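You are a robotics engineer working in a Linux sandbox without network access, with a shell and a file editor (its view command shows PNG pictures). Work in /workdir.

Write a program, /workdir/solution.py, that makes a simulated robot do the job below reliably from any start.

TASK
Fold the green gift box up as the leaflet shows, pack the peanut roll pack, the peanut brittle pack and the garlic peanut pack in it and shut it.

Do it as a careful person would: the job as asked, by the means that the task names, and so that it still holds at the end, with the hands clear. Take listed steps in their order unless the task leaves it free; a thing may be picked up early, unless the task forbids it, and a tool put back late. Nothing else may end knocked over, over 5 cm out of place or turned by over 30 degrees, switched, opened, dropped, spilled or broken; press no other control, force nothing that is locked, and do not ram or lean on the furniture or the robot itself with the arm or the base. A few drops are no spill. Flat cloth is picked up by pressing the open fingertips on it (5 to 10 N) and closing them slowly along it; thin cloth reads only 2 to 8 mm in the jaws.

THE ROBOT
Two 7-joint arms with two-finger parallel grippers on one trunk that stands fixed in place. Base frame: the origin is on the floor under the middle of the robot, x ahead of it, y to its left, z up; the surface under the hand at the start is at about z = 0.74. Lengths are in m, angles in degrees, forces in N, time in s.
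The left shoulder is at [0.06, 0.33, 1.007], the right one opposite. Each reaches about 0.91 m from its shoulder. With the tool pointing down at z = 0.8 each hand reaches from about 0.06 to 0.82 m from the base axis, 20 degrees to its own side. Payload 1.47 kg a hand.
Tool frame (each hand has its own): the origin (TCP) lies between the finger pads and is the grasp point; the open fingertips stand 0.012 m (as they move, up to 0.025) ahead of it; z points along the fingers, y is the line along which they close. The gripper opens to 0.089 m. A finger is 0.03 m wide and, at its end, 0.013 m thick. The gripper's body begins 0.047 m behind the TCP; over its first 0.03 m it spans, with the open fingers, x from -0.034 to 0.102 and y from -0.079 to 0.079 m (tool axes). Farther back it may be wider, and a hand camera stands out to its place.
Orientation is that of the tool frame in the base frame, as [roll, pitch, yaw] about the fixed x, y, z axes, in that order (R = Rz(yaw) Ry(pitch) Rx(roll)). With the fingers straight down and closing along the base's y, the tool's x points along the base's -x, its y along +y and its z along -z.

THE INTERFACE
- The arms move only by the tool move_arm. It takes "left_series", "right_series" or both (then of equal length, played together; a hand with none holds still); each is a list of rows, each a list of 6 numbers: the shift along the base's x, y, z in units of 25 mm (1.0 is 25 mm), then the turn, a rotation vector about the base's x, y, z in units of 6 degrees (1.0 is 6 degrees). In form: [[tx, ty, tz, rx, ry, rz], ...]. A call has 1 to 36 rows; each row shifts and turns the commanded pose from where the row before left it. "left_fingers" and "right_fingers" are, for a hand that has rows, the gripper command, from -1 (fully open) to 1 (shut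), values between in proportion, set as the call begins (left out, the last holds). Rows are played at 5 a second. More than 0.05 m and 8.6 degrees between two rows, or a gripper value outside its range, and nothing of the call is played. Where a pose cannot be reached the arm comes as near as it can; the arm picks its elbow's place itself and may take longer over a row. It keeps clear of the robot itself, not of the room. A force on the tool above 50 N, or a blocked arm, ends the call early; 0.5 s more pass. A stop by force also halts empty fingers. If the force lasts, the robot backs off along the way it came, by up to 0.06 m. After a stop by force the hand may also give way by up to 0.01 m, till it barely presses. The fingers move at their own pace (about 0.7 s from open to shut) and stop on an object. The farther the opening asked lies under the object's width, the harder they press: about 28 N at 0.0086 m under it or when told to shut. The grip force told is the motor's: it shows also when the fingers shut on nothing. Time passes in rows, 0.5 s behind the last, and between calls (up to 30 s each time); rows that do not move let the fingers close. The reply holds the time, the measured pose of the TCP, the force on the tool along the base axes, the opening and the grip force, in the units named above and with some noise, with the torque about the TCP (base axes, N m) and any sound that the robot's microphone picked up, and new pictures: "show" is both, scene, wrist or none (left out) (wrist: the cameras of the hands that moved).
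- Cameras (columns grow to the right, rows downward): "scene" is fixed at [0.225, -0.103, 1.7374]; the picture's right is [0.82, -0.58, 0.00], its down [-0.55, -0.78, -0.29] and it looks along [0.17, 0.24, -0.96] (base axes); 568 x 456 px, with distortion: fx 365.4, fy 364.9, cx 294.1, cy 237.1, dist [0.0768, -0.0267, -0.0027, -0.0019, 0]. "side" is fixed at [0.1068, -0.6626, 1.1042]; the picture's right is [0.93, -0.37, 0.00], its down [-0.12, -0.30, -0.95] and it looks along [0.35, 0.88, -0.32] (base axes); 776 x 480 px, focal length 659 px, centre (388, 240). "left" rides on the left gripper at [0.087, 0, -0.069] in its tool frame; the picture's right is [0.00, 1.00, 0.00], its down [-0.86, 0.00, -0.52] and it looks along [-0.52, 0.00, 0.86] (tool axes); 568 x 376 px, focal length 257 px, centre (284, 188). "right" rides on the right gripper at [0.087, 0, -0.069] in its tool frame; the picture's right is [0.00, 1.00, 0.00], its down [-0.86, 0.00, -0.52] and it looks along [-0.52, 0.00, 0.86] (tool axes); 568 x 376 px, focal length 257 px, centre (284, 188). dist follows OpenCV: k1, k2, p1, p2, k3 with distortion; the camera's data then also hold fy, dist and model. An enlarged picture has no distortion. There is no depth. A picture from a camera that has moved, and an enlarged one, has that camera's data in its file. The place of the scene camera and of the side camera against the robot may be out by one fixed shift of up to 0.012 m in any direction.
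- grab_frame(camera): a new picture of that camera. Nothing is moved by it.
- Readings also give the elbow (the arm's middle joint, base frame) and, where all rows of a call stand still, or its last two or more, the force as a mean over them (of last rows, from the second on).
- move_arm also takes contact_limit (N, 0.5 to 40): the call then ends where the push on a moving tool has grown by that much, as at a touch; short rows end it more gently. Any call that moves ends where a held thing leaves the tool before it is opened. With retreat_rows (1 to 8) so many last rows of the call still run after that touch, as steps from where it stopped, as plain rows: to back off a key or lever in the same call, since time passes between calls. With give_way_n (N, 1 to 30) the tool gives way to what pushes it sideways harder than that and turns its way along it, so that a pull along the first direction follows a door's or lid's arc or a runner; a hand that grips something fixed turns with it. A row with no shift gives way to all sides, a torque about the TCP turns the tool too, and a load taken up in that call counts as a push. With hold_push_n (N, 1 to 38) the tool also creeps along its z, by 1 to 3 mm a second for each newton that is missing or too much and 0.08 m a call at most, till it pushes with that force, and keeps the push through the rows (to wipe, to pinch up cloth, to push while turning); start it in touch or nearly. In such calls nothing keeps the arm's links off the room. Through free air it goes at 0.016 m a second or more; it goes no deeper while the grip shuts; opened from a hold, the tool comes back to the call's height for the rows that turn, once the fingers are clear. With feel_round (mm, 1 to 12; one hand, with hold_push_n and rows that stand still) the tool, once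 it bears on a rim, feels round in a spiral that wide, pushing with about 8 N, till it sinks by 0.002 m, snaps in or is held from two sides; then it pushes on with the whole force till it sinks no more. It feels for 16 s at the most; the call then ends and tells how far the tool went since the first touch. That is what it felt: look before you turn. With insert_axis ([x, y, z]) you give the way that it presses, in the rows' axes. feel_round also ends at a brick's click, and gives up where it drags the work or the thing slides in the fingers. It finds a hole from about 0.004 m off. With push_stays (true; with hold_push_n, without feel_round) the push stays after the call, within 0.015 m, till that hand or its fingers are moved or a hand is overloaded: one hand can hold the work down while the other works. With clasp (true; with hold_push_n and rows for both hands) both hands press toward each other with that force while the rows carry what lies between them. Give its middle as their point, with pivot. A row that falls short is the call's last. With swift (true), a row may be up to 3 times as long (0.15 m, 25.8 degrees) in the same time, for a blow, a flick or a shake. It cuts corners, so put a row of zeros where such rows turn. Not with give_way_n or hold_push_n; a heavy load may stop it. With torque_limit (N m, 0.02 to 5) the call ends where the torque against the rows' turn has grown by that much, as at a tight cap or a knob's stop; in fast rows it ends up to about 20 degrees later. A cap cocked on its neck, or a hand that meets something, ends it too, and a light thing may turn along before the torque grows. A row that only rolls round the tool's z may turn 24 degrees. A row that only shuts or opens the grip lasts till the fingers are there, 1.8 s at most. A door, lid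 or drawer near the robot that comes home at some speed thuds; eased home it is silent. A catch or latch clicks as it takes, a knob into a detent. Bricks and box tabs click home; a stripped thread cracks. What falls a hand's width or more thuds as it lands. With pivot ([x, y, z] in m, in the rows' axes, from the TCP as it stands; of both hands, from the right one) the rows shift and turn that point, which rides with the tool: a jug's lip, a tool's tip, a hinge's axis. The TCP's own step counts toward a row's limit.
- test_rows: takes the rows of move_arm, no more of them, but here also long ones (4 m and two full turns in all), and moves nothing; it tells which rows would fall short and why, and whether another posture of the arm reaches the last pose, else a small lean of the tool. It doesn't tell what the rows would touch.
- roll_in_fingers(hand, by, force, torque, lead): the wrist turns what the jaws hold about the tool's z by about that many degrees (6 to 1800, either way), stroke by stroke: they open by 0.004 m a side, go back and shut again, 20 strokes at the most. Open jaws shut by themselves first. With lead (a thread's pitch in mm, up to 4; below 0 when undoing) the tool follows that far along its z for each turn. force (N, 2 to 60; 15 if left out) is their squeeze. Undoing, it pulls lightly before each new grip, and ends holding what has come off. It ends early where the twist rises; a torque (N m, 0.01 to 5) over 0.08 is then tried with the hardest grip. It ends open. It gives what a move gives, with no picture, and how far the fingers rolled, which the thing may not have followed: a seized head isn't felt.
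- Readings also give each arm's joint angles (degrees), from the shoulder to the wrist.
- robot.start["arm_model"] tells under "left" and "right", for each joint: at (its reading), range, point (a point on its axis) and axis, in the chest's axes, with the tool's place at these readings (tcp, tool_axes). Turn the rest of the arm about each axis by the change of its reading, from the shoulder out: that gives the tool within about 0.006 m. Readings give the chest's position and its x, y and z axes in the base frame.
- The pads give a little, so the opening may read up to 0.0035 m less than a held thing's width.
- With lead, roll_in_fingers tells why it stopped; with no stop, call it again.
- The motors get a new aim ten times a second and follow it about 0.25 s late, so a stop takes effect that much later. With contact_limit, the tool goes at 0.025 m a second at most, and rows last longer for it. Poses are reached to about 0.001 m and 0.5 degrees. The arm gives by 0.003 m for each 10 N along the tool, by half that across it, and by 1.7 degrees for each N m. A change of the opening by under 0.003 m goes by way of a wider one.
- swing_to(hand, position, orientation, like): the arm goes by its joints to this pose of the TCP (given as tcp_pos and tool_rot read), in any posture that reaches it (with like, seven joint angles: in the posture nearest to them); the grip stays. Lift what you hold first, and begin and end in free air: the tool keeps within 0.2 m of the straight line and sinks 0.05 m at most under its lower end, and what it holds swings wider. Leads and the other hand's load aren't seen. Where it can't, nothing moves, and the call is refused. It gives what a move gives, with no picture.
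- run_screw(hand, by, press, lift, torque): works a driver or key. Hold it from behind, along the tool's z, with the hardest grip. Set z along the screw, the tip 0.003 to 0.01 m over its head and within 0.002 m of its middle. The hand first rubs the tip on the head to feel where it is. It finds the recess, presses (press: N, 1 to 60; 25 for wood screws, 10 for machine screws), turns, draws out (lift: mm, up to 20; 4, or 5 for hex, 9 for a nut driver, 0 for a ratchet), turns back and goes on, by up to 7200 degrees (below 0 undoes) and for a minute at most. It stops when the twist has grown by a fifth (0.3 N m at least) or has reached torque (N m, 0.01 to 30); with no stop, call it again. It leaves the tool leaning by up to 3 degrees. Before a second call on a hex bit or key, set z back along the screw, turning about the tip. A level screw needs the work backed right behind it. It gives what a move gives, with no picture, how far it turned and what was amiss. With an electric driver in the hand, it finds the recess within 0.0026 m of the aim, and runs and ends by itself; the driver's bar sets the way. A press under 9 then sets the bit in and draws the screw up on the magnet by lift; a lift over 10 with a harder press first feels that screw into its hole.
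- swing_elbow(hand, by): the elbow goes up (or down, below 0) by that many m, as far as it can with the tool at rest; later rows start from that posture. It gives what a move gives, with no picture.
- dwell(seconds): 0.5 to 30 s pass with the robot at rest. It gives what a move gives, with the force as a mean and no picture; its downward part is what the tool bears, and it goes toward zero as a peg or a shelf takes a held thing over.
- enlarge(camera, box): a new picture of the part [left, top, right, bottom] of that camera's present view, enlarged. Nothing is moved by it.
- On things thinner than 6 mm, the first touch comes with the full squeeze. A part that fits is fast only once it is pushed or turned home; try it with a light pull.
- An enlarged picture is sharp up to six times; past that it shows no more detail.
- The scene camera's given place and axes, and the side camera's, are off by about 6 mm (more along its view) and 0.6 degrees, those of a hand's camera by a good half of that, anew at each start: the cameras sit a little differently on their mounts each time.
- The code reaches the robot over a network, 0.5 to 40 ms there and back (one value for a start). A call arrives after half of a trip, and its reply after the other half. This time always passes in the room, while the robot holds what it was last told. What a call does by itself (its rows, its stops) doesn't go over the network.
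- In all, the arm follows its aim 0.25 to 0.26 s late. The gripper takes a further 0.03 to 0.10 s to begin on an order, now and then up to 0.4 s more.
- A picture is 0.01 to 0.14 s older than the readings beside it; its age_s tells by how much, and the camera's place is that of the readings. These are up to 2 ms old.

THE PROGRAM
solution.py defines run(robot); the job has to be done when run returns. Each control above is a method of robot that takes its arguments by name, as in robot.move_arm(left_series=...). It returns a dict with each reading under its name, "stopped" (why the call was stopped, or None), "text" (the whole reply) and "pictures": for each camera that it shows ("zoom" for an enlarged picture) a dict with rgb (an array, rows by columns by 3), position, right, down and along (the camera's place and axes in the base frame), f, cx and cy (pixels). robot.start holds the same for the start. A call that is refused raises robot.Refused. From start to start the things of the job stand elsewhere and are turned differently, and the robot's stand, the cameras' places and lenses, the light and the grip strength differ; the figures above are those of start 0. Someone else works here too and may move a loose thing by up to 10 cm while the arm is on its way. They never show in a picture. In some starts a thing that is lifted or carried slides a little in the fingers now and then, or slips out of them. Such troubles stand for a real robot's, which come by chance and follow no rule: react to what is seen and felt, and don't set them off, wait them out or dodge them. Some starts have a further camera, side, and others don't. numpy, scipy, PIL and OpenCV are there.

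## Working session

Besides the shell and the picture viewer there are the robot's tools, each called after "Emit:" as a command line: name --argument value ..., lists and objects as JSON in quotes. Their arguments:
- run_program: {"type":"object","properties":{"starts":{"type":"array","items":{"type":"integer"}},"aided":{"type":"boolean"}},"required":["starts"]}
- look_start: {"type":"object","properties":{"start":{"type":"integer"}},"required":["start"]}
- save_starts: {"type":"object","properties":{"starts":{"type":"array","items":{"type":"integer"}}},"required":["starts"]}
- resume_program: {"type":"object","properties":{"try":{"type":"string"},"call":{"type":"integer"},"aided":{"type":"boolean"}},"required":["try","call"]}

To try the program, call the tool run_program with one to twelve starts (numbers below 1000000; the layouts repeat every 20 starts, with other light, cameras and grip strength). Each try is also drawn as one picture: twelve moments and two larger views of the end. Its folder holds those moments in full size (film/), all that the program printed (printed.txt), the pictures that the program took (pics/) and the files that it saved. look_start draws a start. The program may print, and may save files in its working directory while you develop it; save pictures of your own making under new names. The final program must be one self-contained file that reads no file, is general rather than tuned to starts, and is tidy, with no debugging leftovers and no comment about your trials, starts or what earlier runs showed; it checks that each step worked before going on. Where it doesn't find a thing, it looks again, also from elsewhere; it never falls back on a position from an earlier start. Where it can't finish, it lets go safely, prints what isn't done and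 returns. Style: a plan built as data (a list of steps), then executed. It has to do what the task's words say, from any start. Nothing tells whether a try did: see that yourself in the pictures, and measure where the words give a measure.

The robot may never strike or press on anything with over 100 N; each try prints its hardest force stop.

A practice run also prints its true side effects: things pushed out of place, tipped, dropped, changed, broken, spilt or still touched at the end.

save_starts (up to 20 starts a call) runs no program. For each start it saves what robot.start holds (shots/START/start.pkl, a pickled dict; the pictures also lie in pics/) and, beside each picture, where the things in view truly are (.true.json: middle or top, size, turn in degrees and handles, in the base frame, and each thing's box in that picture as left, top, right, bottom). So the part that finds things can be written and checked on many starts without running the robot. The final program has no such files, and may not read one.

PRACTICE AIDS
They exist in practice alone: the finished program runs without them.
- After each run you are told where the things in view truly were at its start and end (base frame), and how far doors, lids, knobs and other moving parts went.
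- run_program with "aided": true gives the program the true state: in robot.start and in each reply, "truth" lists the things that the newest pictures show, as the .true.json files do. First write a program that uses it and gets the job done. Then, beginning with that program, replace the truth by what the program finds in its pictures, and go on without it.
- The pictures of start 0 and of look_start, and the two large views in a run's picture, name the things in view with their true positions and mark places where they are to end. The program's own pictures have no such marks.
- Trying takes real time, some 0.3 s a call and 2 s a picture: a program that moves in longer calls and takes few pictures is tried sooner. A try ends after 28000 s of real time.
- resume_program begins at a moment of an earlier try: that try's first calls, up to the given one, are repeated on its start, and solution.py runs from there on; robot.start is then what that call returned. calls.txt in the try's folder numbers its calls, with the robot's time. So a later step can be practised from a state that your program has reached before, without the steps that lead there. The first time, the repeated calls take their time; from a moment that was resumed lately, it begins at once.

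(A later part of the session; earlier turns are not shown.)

```bash
cd /workdir; ls; ls dev runs | head -150
```

```text
dev
pics
runs
shots
solution.py
start0
v
dev:
b.sh
e1.py
e10.py
e11.py
e2.py
e3.py
e4.py
e5.py
e6.py
e7.py
e8.py
e9.py
f1.py
f2.py
f3.py
f4.py
f5.py
f6.py
f7.py
f8.py
f9.py
g1.py
g2.py
g3.py
g4.py
lib0.py
lib1.py
lib2.py
mont.py
rect.py
steps.py
top.py

runs:
002_start7
003_start7
004_start5
005_start5
006_start5
007_start5
008_start5
009_start5
010_start5
011_start5
012_start5
013_start5
014_start5
015_start5
016_start5
017_start5
018_start5
019_start5
020_start5
021_start5
022_start5
023_start5
024_start5
025_start5
026_start5
027_start5
028_start5
029_start11
029_start16
029_start5
030_start11
031_start11
032_start16
032_start5
033_start16
033_start5
034_start16
035_start5
036_start16
037_start16
037_start5
038_start25
038_start5
039_start25
040_start25
041_start25
```

```bash
cd /workdir; cat dev/lib2.py; echo ------; cat dev/steps.py; echo ------; cat dev/g4.py; cat dev/b.sh
```

```text
import json, time
import numpy as np
from PIL import Image
from scipy.spatial.transform import Rotation as Rot
np.set_printoptions(precision=4,suppress=True,linewidth=200)
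def rz(a): return Rot.from_euler('z',a,degrees=True).as_matrix()
DOWN=np.diag([1.,-1,-1])
V=lambda *a: np.array(a,float)
sin=lambda a: np.sin(np.radians(a)); cos=lambda a: np.cos(np.radians(a))
def tip(w): return float(np.interp(w,[0,0.011,0.022,0.040,0.055,0.070,0.080,0.089],[0.0244,0.0249,0.0248,0.0238,0.0220,0.0187,0.0158,0.0122]))
def gw(w): return float(np.clip(1-2*w/0.0889,-1,1))
def ori(az,lean): return Rot.from_rotvec([-lean[1],lean[0],0],degrees=True).as_matrix()@rz(az)@DOWN
MID={'left':-45.,'right':-322.}   # middle of the range of the camera's azimuth (base frame)
class Count:
    def __init__(s,r): s._r=r; s.n=0; s.start=r.start
    def __getattr__(s,k):
        f=getattr(s._r,k)
        def call(**kw):
            s.n+=1; return f(**kw)
        return call
class Rig:
    def __init__(s,robot):
        s.r=Count(robot); s.last=robot.start; s.cmd={}; s.T={}; s.cams={k:v for k,v in robot.start.get('pictures',{}).items() if k in ('side','scene')}
        s.note(robot.start); s.c=V(0,0,0.74); s.yaw=0.
        for h in ('left','right'): s.sync(h,MID[h])
    def note(s,r):
        for t in r.get('truth') or []: s.T[t['name'].replace('green gift box ','')]=t
    def pose(s,h): return np.array(s.last[h+'_tcp_pos']),Rot.from_euler('xyz',s.last[h+'_tool_rot'],degrees=True).as_matrix()
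    def sync(s,h,near=None):
        p,R=s.pose(h); u=-R[:,2]; n=np.hypot(u[0],u[1]); lean=u[:2]/max(n,1e-9)*np.degrees(np.arctan2(n,u[2]))
        x=Rot.from_rotvec([lean[1],-lean[0],0],degrees=True).apply(R[:,0]); az=np.degrees(np.arctan2(x[1],x[0]))
        near=s.cmd[h][1] if near is None else near
        s.cmd[h]=(p,near+(az-near+180)%360-180,lean)
    def F(s,h): return rz(-s.yaw)@np.array(s.last[h+'_ft_force'])
    def at(s,P,az,lean=(0,0),t=(0,0,0.0244)):
        B=rz(s.yaw); return (s.c+B@V(*P),az+s.yaw,B[:2,:2]@V(*lean),V(*t))
    def here(s,h,d=(0,0,0)):
        p,az,l=s.cmd[h]; return (p+rz(s.yaw)@V(*d),az,l,V(0,0,0))
    def where(s,h,t=(0,0,0.0244)):
        p,R=s.pose(h); return rz(-s.yaw)@(p+R@V(*t)-s.c)
    def go(s,left=None,right=None,v=0.03,w=7.5,lf=None,rf=None,**kw):
        W={h:(x if isinstance(x,list) else [x]) for h,x in (('left',left),('right',right)) if x is not None}
        m=max(len(x) for x in W.values()); seq={h:[s.cmd[h]] for h in W}; idx=[]
        for i in range(m):
            seg={}; n=1
            for h in W:
                p,az,l=seq[h][-1]; P,AZ,L,t=W[h][min(i,len(W[h])-1)]; P0=p+ori(az,l)@t
                seg[h]=(P0,az,l,P,AZ,L,t)
                n=max(n,np.linalg.norm(P-P0)/v,np.linalg.norm(P-ori(AZ,L)@t-p)/0.04,np.hypot(AZ-az,np.linalg.norm(L-l)*1.3)/w)
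            n=int(np.ceil(n-1e-6)); idx+=[i]*n
            for h,(P0,az,l,P,AZ,L,t) in seg.items():
                for k in np.arange(1,n+1)/n:
                    a=az+k*(AZ-az); e=l+k*(L-l); seq[h].append((P0+k*(P-P0)-ori(a,e)@t,a,e))
        rows={h:[[float(x) for x in np.r_[(b[0]-a[0])/0.025,Rot.from_matrix(ori(*b[1:])@ori(*a[1:]).T).as_rotvec(degrees=True)/6]] for a,b in zip(q,q[1:])] for h,q in seq.items()}
        for a in range(0,len(idx),36):
            k=dict(kw)
            for h in W: k[h+'_series']=rows[h][a:a+36]
            if lf is not None: k['left_fingers']=lf
            if rf is not None: k['right_fingers']=rf
            s.last=s.r.move_arm(**k); s.note(s.last)
            extra=[l for l in s.last['text'].split('\n') if not l.startswith(('clock','left_','right_','chest','left joints','right joints','truth')) and 'as much as was asked' not in l and 'stops so far' not in l and 'left the tool' not in l and 'force on the tool changed' not in l]
            if extra: print('   !!',' | '.join(extra)[:260])
            if 'out of reach' in s.last['text']: raise RuntimeError('short')
            if s.last['stopped']:
                for h in W: s.cmd[h]=seq[h][min(a+18,len(idx))]; s.sync(h)
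                if 'left the tool' in s.last['stopped']:
                    j=int(np.argmin([sum(np.linalg.norm(seq[h][i+1][0]-s.cmd[h][0]) for h in W) for i in range(a,min(a+36,len(idx)))]))+a
                    return s.go(**{h:W[h][min(idx[j],len(W[h])-1):] for h in W},v=v,w=w,**kw)
                if 'contact_limit' not in kw: raise RuntimeError(s.last['stopped'])
                return s.last['stopped']
        for h in W: s.cmd[h]=seq[h][-1]
        if 'hold_push_n' in kw:
            for h in W: s.sync(h)
    def trim(s,*hs):
        s.last=s.r.move_arm(**{h+'_series':[[0]*6] for h in hs})
        for h in hs:
            d=s.pose(h)[0]-s.cmd[h][0]
            s.sync(h)
    def grip(s,**k):
        s.last=s.r.move_arm(**{h+'_series':[[0]*6] for h in k},**{h+'_fingers':gw(w) for h,w in k.items()})
        extra=[l for l in s.last['text'].split('\n') if not l.startswith(('clock','left_','right_','chest','left joints','right joints','truth')) and 'as much as was asked' not in l and 'stops so far' not in l and 'left the tool' not in l]
        if extra: print('   !!',' | '.join(extra)[:260])
    def snap(s,cam,name,box=None):
        r=s.r.enlarge(camera=cam,box=box) if box is not None else s.r.grab_frame(camera=cam)
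        p=r['pictures']['zoom' if box is not None else cam]; s.note(r)
        Image.fromarray(p['rgb']).save('%s.png'%name)
        json.dump({k:(v.tolist() if hasattr(v,'tolist') else v) for k,v in p.items() if k!='rgb'},open(name+'.json','w'))
        return p
    def zoom(s,cam,name,P,half):
        if cam not in s.cams: s.cams[cam]=s.r.grab_frame(camera=cam)['pictures'][cam]
        c=s.cams[cam]
        d=np.array(P)-c['position']; z=d@c['along']
        u=c['cx']+c['f']*(d@c['right'])/z; v=c['cy']+c['f']*(d@c['down'])/z; k=c['f']*half/z
        H,Wd=c['rgb'].shape[:2]
        return s.snap(cam,name,[int(max(0,u-k*Wd/H)),int(max(0,v-k)),int(min(Wd,u+k*Wd/H)),int(min(H,v+k))])
    def look(s,name,P=(0,0.03,0.06),half=0.14,cam='scene',fix=False):
        if cam not in s.cams: cam='scene'
        s.T={}; s.zoom(cam,name,s.c+rz(s.yaw)@V(*P),half)
        sh=lambda k: ''.join(x[0] for x in k.split()).upper() if ' ' in k else k
        
        if fix and ('back wall' not in s.T or 'front wall' not in s.T):
            c=s.cams[cam]; d=s.c+V(0,0,0.03)-c['position']; z=d@c['along']; u=int(c['cx']+c['f']*(d@c['right'])/z); v=int(c['cy']+c['f']*(d@c['down'])/z)
            s.note(s.r.enlarge(camera=cam,box=[u-20,v-20,u+20,v+20]))
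        if fix and ('back wall' not in s.T or 'front wall' not in s.T):
            for cc in ('left','right'):
                if 'back wall' not in s.T or 'front wall' not in s.T: s.note(s.r.grab_frame(camera=cc))
        A=' '.join('%s=%.0f'%(sh(k),t['now']) for k,t in sorted(s.T.items()) if abs(t.get('now',0))>1.5)
        try:
            c,yaw=boxpose(s); d=rz(-s.yaw)@(c-s.c)*1000; b=s.T['green gift box']
            print(' >',name,A,'| off %.1f %.1f yaw %.1f z %.0f tilt %s'%(d[0],d[1],(yaw-s.yaw+180)%360-180,(b['centre'][2]-.741)*1000,b.get('tilt')),'| F',*(np.round(s.F(h),1) for h in ('left','right')))
            if fix: s.c,s.yaw=c,yaw
        except KeyError: print(' >',name,A)
    def say(s,tag):
        print(tag,*('%s %s F%s w%.3f'%(h[0],np.round(s.where(h)*1000,1),np.round(s.F(h),1),s.last[h+'_gripper_width']) for h in ('left','right')))
PIV={'back wall':(0,.0535),'front wall':(0,-.0535),'left outer wall':(-.0933,0),'right outer wall':(.0933,0)}
FLAT={'left back ear':(-.091,.0823),'right back ear':(.091,.0823),'left front ear':(-.091,-.0823),'right front ear':(.091,-.0823),'lid':(0,.1104),'left wall top':(-.1503,0),'right wall top':(.1503,0),'tuck flap':(0,.215)}
def boxpose(g):
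    A=[(0,0)];B=[g.T['green gift box']['centre'][:2]]
    for k,p in PIV.items():
        if k in g.T: A.append(p);B.append(g.T[k]['pivot'][:2])
    for k,p in FLAT.items():
        if k in g.T and abs(g.T[k]['pivot'][2]-0.741)<0.0005: A.append(p);B.append(g.T[k]['pivot'][:2])
    A=np.array(A);B=np.array(B);a=A-A.mean(0);b=B-B.mean(0)
    yaw=np.degrees(np.arctan2((a[:,0]*b[:,1]-a[:,1]*b[:,0]).sum(),(a*b).sum()))
    R=rz(yaw); c=B.mean(0)-R[:2,:2]@A.mean(0)
    return np.r_[c,0.74],yaw
TIPV=np.array([(x,y,z) for x in (-.015,.015) for y,z in ((-.0075,.0244),(.0075,.0244),(-.013,.02),(.013,.02))])
def touch(g,P,n,az,lean):
    """closed fingertip against the plane through P with outward normal n"""
    R=ori(az,lean); k=np.max((TIPV-V(0,0,.0244))@R.T@-n)
    return g.at(P+n*(k+0.00075),az,lean)
def sides(g,P,az,lean,t=(0,0,0.0244)):
    """mirrored poses; arguments are those of the right hand"""
    return dict(right=g.at(P,az,lean,t),left=g.at((-P[0],P[1],P[2]),-180-az,(-lean[0],lean[1]),(t[0],-t[1],t[2])))
def both(g,L,**k):
    L=[sides(g,*a) for a in L]; return g.go(left=[d['left'] for d in L],right=[d['right'] for d in L],**k)
------
E=(0.015,0,0.0244); N=(-0.015,0,0.0244)
LIKE=[-70,30,85,115,-30,75,-110]
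def home(g,hands=('left','right')):
    for h in hands:
        s=1 if h=='left' else -1; az=-135 if s>0 else -225
        g.last=g.r.swing_to(hand=h,position=[0.42,0.15+s*0.3,1.0],orientation=[180,0,(az+180)%360-180],like=LIKE); g.sync(h,az)
def park(g,fix=True,name='park'):
    both(g,[((0.25,0,0.2),-120,(0,0))],w=8,lf=1,rf=1)
    bad=[h for h in ('left','right') if g.last[h+'_joint angles'][1]<15 or abs(g.last[h+'_joint angles'][0]+60)>65]
    if bad: print('   reset',bad); home(g,bad); both(g,[((0.25,0,0.2),-120,(0,0))],w=8)
    g.trim('left','right'); g.look(name,half=0.2,fix=fix)
def carry(g):
    g.c,g.yaw=boxpose(g); home(g)
    S=lambda x,z,a=-2: ((x+0.0055,0.076,z),-180,(a,0),E)
    both(g,[S(0.147,0.1),S(0.147,0.01)],lf=1,rf=1); g.trim('left','right'); both(g,[S(0.147,-0.001),S(0.1315,-0.001)],v=0.003)
    c0,y0=g.c,g.yaw; L=[];R=[]
    for t in np.linspace(0,1,9)[1:]:
        g.c=c0+t*(V(*GOAL[:2],0.74)-c0); g.yaw=y0+t*(GOAL[2]-y0); d=sides(g,*S(0.1315,-0.001)); L.append(d['left']); R.append(d['right'])
    g.go(left=L,right=R,v=0.008); both(g,[S(0.147,0.002),S(0.147,0.15,0)]); park(g,name='carry')
GOAL=(0.44,0.12,-90)
def Fr(g,y,z,a): return g.at((0.0+XL,y,z),-90,(0,-a),N)
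def Bk(g,y,z,a): return g.at((0.0+XL,y,z),-90,(0,a),E)
XL=0.028
def clasp(g,poses,axis,P,d=0.003):
    """poses(d): both hands d inside the edges"""
    for i in range(5):
        g.go(**poses(d),v=0.003); g.last=g.r.dwell(seconds=0.5)
        f=(abs(g.F('left')[axis])+abs(g.F('right')[axis]))/2
        if f>P-1.2: break
        d+=min(0.003,(P-f)*0.00042)
    print('   clasp d %.1f f %.1f n %d'%(d*1000,f,i),np.round(g.where('left',E)*1000,1),np.round(g.where('right',E if axis==0 else N)*1000,1))
    return d
def lift(pose,L,d):
    """pose(r,z,lean): fingertip edge r outside the crease"""
    arc=lambda th,r: pose(r*cos(th),r*sin(th)-0.001,-2)
    return ([arc(th,L-d) for th in (5,10,20,30)],[arc(th,L-min(d,0.0045)) for th in (40,50,60)],[arc(45,L),arc(30,L+0.004),arc(18,L+0.009)])
def push(pose,L,top):
    return [pose(L*cos(th),min(L*sin(th)-0.013,L-0.014),6) for th in (30,45,60,75)]+[pose((L-0.014)*cos(th)+0.001*sin(th),(L-0.014)*sin(th)-0.001*cos(th),0) for th in (90,105,120,135,147,158) if th<=top]
def front(g):
    F=lambda *a: Fr(g,*a); B=lambda *a: Bk(g,*a)
    g.go(left=[g.at((-0.15,0.2,0.15),-90),B(0.277,0.1,-2),B(0.277,0.01,-2)],right=[g.at((0.15,-0.1,0.15),-90),F(-0.12,0.1,-2),F(-0.12,0.01,-2)]); g.trim('left','right')
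    g.go(left=B(0.277,-0.001,-2),right=F(-0.12,-0.001,-2),v=0.003)
    d=clasp(g,lambda d: dict(left=B(0.2665-d,-0.001,-2),right=F(-0.11+d,-0.001,-2)),1,14)
    pose=lambda r,z,a: F(-0.0535-r,z,a); A=lift(pose,0.0565,d)
    g.go(right=A[0],v=0.006)
    g.go(right=A[1],left=B(0.2665-d/2,-0.001,-2),v=0.004)
    g.go(right=A[2],left=B(0.2665,-0.001,-2),v=0.006)
    W=push(pose,0.0565,158); g.go(right=W[:5],v=0.006); g.go(right=W[5:],v=0.006)
    g.go(right=W[-2:3:-1]+[pose(0.025,0.042,0)],v=0.01)
    g.go(right=[F(-0.078,0.03,0),F(-0.075,0.01,-2)],left=B(0.277,0.01,-2)); g.trim('left','right'); g.look('front',half=0.2,fix=True)
def back(g):
    F=lambda *a: Fr(g,*a); B=lambda *a: Bk(g,*a)
    g.go(left=B(0.277,-0.001,-2),right=F(-0.072,-0.001,-2),v=0.003)
    d=clasp(g,lambda d: dict(left=B(0.2665-d,-0.001,-2),right=F(-0.0543+d,-0.001,-2)),1,14)
    pose=lambda r,z,a: B(0.215+r,z,min(a,0)); A=lift(pose,0.0515,d)
    g.go(left=A[0],v=0.006)
    g.go(left=A[1],right=F(-0.0543+d/2,-0.001,-2),v=0.004)
    g.go(left=A[2],right=F(-0.0543,-0.001,-2),v=0.006)
    W=push(pose,0.0515,120); g.go(left=[pose(0.065,0.012,0)]+W,v=0.006)
    g.go(left=[W[-3],pose(0.035,0.04,0)],right=[F(-0.06,0.002,0),F(-0.075,0.004,0)],v=0.012); g.look('tuck',half=0.2,fix=True)
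    H=lambda th,a=0,r=0.1615,dy=0,dz=0: g.at((-0.045,0.0535+r*cos(th)+dy,0.001+r*sin(th)+dz),0,(0,-a),(0,0,0.0364))
    g.go(left=[B(0.255,0.08,0),H(0,dz=0.06)],lf=-1); g.trim('left'); g.go(left=H(0))
    g.grip(left=0)
    g.go(right=F(-0.08,0.1,0)); holder(g,'right')
    g.go(left=[H(th,max(0,th-117),0.162) for th in (10,20,30,45,60,75,90,105,120,130,142)],v=0.012)
    g.go(left=[H(th,max(0,th-117)) for th in (130,120,105,90,78)],v=0.015)
    g.grip(left=0.07); g.go(left=g.here('left',(0,0,0.07))); g.look('back1',half=0.2,fix=True)
    Y=lambda r,th,a=0: touch(g,V(-0.04,0.0535+r*cos(th),0.001+r*sin(th)),V(0,sin(th),-cos(th)),90,(-12,a))
    g.go(left=[g.at((-0.05,0.1,0.25),45),g.at((-0.04,0.2,0.24),90,(-12,0)),g.at((-0.04,0.19,0.17),90,(-12,0))],lf=1); g.trim('left')
    g.go(left=[Y(0.19,th) for th in (65,80,95,110,122)]+[Y(0.14,125),Y(0.09,128),Y(0.047,130)],v=0.015)
    g.go(left=[Y(0.047,th) for th in (140,150,158)],v=0.005)
    g.go(left=[Y(0.047,145),Y(0.047,130),Y(0.09,128),Y(0.14,125)]+[Y(0.19,th) for th in (122,110,95,80,68)]+[g.at((-0.2,0.17,0.2),90,(-12,0))],v=0.02)
    unhold(g,'right'); park(g,name='back')
def holder(g,h,x=0.203):
    s=1 if h=='right' else -1; az=-360 if s>0 else 180; t=(0.015,0,tip(0.07)); L=(s*15,0)
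    g.go(**{h:[g.at((s*x,0,0.1),az,L,t=t),g.at((s*x,0,0.008),az,L,t=t)],h[0]+'f':gw(0.07)},w=8); g.trim(h)
    g.go(**{h:g.at((s*x,0,-0.005),az,L,t=t)},v=0.004)
def unhold(g,h):
    g.go(**{h:g.here(h,(0,0,0.012))},v=0.004); g.trim(h); g.go(**{h:g.here(h,(0,0,0.11))})
def baseholder(g,h):
    s=1 if h=='right' else -1; t=(0,0,tip(0.06))
    g.go(**{h:[g.at((s*0.035,0.0,0.12),-90,t=t),g.at((s*0.035,0.005,0.012),-90,t=t)],h[0]+'f':gw(0.06)},w=8); g.trim(h)
    g.go(**{h:g.at((s*0.035,0.005,-0.004),-90,t=t)},v=0.004)
def ear(g,h,f,wall=80,r=0.037):
    s=1 if h=='right' else -1
    a=V(0,f*cos(wall),sin(wall)); n=V(0,-f*sin(wall),cos(wall)); X=V(s,0,0); O=V(s*0.091,f*0.0535,0.001)+0.008*a
    def at(th,d=(0,0,0)):
        u=cos(th)*X+sin(th)*n; m=sin(th)*X-cos(th)*n
        P=O+r*u; P[2]=0.0105+0.002*sin(th)
        return touch(g,P+V(s*d[0],f*d[1],d[2]),m,-90,(s*45,f*np.interp(th,[30,100,130],[15,0,-10 if f>0 else 0])))
    return at
def ears(g,h):
    s=1 if h=='right' else -1; o='left' if s>0 else 'right'
    baseholder(g,o)
    for f in (1,-1):
        at=ear(g,h,f)
        g.go(**{h:[at(0,(0.08,0.02,0.09)),at(0,(0.06,0.02,0.01))]}); g.trim(h); g.go(**{h:[at(0,(0.0,0.02,0.002))]})
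        g.go(**{h:[at(th) for th in (0,15,30,45,60,80,100,115,130,140,150)]},v=0.01)
        g.go(**{h:[at(th) for th in (135,120,100,80,60)]+[at(60,(0.06,0,0.07))]},v=0.015)
    if s>0:
        g.go(right=[g.at((0.13,-0.1,0.1),-90,(20,-20)),g.at((0.06,-0.1,0.045),-90,(30,-20))]); g.go(right=touch(g,V(0.06,-0.052,0.04),V(0,-1,0),-90,(30,-20)),v=0.01)
        g.go(right=[g.at((0.06,-0.1,0.045),-90,(30,-20)),g.at((0.2,-0.08,0.12),-90,(45,0)),g.at((0.2,0.12,0.1),-90,(45,15)),g.at((0.075,0.12,0.04),-90,(45,25))]); g.go(right=touch(g,V(0.075,0.056,0.035),V(0,1,0),-90,(45,25)),v=0.01)
        g.go(right=[g.at((0.075,0.12,0.04),-90,(45,25)),g.at((0.22,0.12,0.1),-90,(30,15))])
    unhold(g,o); park(g,name='ears_'+h)
def earsL(g): ears(g,'left')
def earsR(g): ears(g,'right')
def prebend(g):
    S=((0.13,0,0.03),0.06,'side')
    P=lambda x,z,l=-2: ((x,0,z),-180,(l,0),E)
    both(g,[P(0.224,0.1),P(0.224,0.01)]); g.trim('left','right'); both(g,[P(0.224,-0.001)],v=0.003)
    d=clasp(g,lambda d: sides(g,*P(0.211-d,-0.001)),0,9)
    pose=lambda r,z,a: P(0.154+r,z,a); A=lift(pose,0.057,d)
    both(g,A[0]+A[1],v=0.004); both(g,A[2],v=0.006); g.look('p0',*S)
    both(g,[P(0.21,0.004,6),P(0.18,0.004,6),P(0.162,0.001,0),P(0.158,-0.0005,-2)],v=0.005); g.look('p1',*S)
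    d=clasp(g,lambda d: sides(g,*P(0.156-d,-0.0005)),0,18); g.look('p2',*S)
    arc=lambda th,r: P(0.0933+r*cos(th),r*sin(th)-0.0005)
    R=0.0627-d
    both(g,[arc(4,R-0.001),arc(8,R-0.003)],v=0.002); g.look('p3',*S)
    both(g,[arc(14,R-0.003),arc(20,R-0.002)],v=0.003); g.look('p4',*S)
    both(g,[arc(30,0.053),P(0.13,0.027)],v=0.003); g.look('p5',*S)
    both(g,[P(0.15,0.02,0),P(0.175,0.02,0),P(0.19,0.1,0)],v=0.01); g.trim('left','right'); g.look('p6',half=0.2,fix=True)
def play(robot,steps,c=None,yaw=None,n0=0):
    g=Rig(robot); g.r.n=n0
    if c is not None: g.c,g.yaw=V(*c,0.74),yaw
    for f in steps:
        try: f(g)
        except RuntimeError as e: print('FAILED',f.__name__,e,g.last['left_joint angles'],g.last['right_joint angles']); g.say('at'); return
        print('== %s done, call %d, c=(%.4f,%.4f),yaw=%.2f'%(f.__name__,g.r.n,g.c[0],g.c[1],g.yaw),*(np.round(g.last[h+'_joint angles']).astype(int) for h in ('left','right')))
------
import os
VAR=int(os.getcwd().split('start')[-1])//20 if 'start' in os.getcwd() else 0
def wipe(g,h):
    s=1 if h=='right' else -1; az=-360 if s>0 else 180; t=(0,0,tip(0.08))
    g.go(**{h:[g.at((s*0.2,0,0.15),az,t=t),g.at((s*0.096,-0.002,0.13),az,t=t),g.at((s*0.096,-0.002,0.066),az,t=t)],h[0]+'f':gw(0.08)},w=8); g.trim(h)
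    g.go(**{h:g.at((s*0.096,-0.002,0.056),az,t=t)},v=0.003)
    g.look('w0',(0,0,0.04),0.1,'side',fix=True)
def wipe2(g,h):
    for w in (0.073,0.066,0.059,0.052):
        g.grip(**{h:w})
    g.look('w1',(0,0,0.04),0.1,'side',fix=True)
def edgeR(g):
    P=lambda x,z,l=-2: ((x,0,z),-180,(l,0),E)
    R=lambda *a: sides(g,*P(*a))['right']; L=lambda *a: sides(g,*P(*a))['left']
    both(g,[P(0.224,0.1),P(0.224,0.01)]); g.trim('left','right'); both(g,[P(0.224,-0.001)],v=0.003)
    d=clasp(g,lambda d: sides(g,*P(0.211-d,-0.001)),0,13)
    A=lift(lambda r,z,a: R(0.155+r,z,a),0.056,d)
    g.go(right=A[0],v=0.006)
    g.go(right=A[1],left=L(0.211-d/2,-0.001),v=0.004)
    g.go(right=A[2],left=L(0.211,-0.001),v=0.006)
    g.go(left=[L(0.22,0.003),L(0.22,0.12)],right=R(0.225,0.06,0)); g.trim('left','right'); g.look('edgeR',half=0.2,fix=True)
def edgeL(g):
    P=lambda x,z,l=-2: ((x,0,z),-180,(l,0),E)
    L=lambda *a: sides(g,*P(*a))['left']
    H=lambda x,z: g.at((x,-0.005,z),-90,(0,-8),(0,-0.035,tip(0.07)))
    g.go(left=g.here('left',(0,0,0.012)),v=0.004); g.trim('left'); g.go(left=g.here('left',(0,0,0.06)))
    g.go(left=[L(0.224,0.13),L(0.224,0.01)],right=H(0.105,0.09),lf=1,rf=gw(0.07),w=8); g.trim('left','right'); g.look('preL',half=0.2,fix=True)
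    g.go(left=L(0.224,-0.001),right=H(0.105,0.006),v=0.012); g.go(right=[H(0.096,0.006),H(0.096,0.002)],v=0.003)
    d=clasp(g,lambda d: dict(left=L(0.211-d,-0.001),right=H(0.094-d,0.002)),0,13)
    A=lift(lambda r,z,a: L(0.155+r,z,a),0.056,d)
    g.go(left=A[0],v=0.006)
    g.go(left=A[1],right=H(0.094-d/2,0.002),v=0.004)
    g.go(left=A[2]+[L(0.225,0.06,0)],right=H(0.094,0.001),v=0.006); g.trim('left'); g.look('edgeL',half=0.2,fix=True)

def raise_(g,h):
    s=1 if h=='right' else -1
    def go(L,**k): g.go(**{h:[sides(g,*a)[h] for a in L]},**k)
    K=(0,0.013,0.02)
    arc=lambda a,l,r=0.082: ((0.0933+r*cos(a),0,0.001+r*sin(a)),-90,(l,-8),K)
    if s>0: baseholder(g,'left')
    go([((0.225,0,0.06),-90,(25,0),K),((0.218,0,0.015),-90,(25,0),K)],w=8); g.trim(h)
    go([((0.198,0,0.015),-90,(25,0),K),arc(15,25,0.092),arc(27,25,0.086),arc(40,25,0.086)],v=0.006)
    go([arc(60,20),arc(75,20),arc(90,15),arc(100,10)],v=0.008)
    if s>0: go([arc(75,20),arc(55,25)],v=0.008); unhold(g,'left'); g.look('x',half=0.2,fix=True)
def roll(g,h,LEAN=40):
    s=1 if h=='right' else -1
    S=((s*0.09,0,0.05),0.08,'side'); n=h[0]
    def go(L,**k): g.go(**{h:[sides(g,*a)[h] for a in L]},**k)
    f=h[0]+'f'; K=(0,0.013,0.02)
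    arc=lambda a,l,r=0.082: ((0.0933+r*cos(a),0,0.001+r*sin(a)),-90,(l,-8),K)
    if s>0: wipe(g,'left'); go([arc(75,20),arc(90,15),arc(100,10)],v=0.008); wipe2(g,'left')
    w=0.045; T=(0,w/2+0.004,tip(w))
    def I(x,z,l=5,y=0,m=8): return ((x,y,z),-90,(l,-m),T)
    go([I(0.068,0.08),I(0.06,0.074,5,0.01,20),I(0.055,0.068,3,0.025,32)],v=0.005,w=4,**{f:gw(w)})
    go([I(0.052,0.052,0,0.028,LEAN),I(0.05,0.038,0,0.028,LEAN),I(0.049,0.03,0,0.028,LEAN)],v=0.005,w=4); g.look(n+'f_low',*S)
    TL=-4
    for w in (0.03,0.02,0.012):
        go([((0.0948,0.028,0.028),-90,(TL,-LEAN),(0,-w/2,tip(w)-0.025))]*2,v=0.003,**{f:gw(w)}) if 0 else go([((0.0965,0.028,0.028),-90,(TL*(w<0.025),-LEAN),(0,-w/2,tip(w)))]*2,v=0.003,**{f:gw(w)})
    g.look(n+'g_07',*S); g.say('g')
    Q=lambda y,z,l: ((0.0915,y,z),-90,(TL,-l),(0,0,0.0244))
    def rep(t): g.look(n+t,*S); print('    ',np.round(g.where(h)*1000,1),np.round(g.F(h),1),g.last[h+'_torque'],g.last[h+'_finger_force'],g.last[h+'_gripper_width'])
    for z in (0.02,0.016,0.013,0.011):
        go([Q(0.028,z,LEAN)],v=0.002); rep('i_%02d'%(z*1000))
    for w in (0.0088,0.0056): g.grip(**{h:w}); rep('w_%02d'%(w*1000))
    go([Q(0.028,0.008,LEAN)],v=0.002); rep('i_08')
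    g.grip(**{h:0.012})
    go([Q(0.028,0.03,LEAN)],v=0.004); g.look(n+'j_up',*S)
    g.grip(**{h:0.04}); g.look(n+'k_open',*S)
    go([Q(0.0,0.09,10)],v=0.01); g.look(n+'l_out',half=0.2,fix=True)
    if g.T.get(h+' outer wall',{}).get('now',90)<80: raise RuntimeError('no click')
def rollR(g): roll(g,'right')
def rollL(g): roll(g,'left')
def raiseR(g): raise_(g,'right')
def raiseL(g): raise_(g,'left')
def fix(g): g.look('start',half=0.2,fix=True)
def close(g):
    for n,(x,y) in dict(slot=(-0.088,-0.02),tab=(-0.2,-0.02)).items():
        g.go(left=[g.at((x,y+0.0,0.15),-180,(0,0)),g.at((x+0.11,y,0.09),-180,(31,0))] if n=='slot' else g.at((x+0.11,y,0.09),-180,(31,0))) if 0 else None
    g.go(left=g.at((-0.14,0.02,0.09),-90,(0,0))); g.snap('left','c0'); g.snap('left','c1',[150,60,420,240]); print(g.c,g.yaw)
def run(robot): play(robot,[fix,rollR],c=(0.432,0.12),yaw=-89)
#!/bin/bash
cd /workdir; cat dev/lib2.py dev/steps.py dev/$1.py > solution.py; python3 -c "import solution"
```

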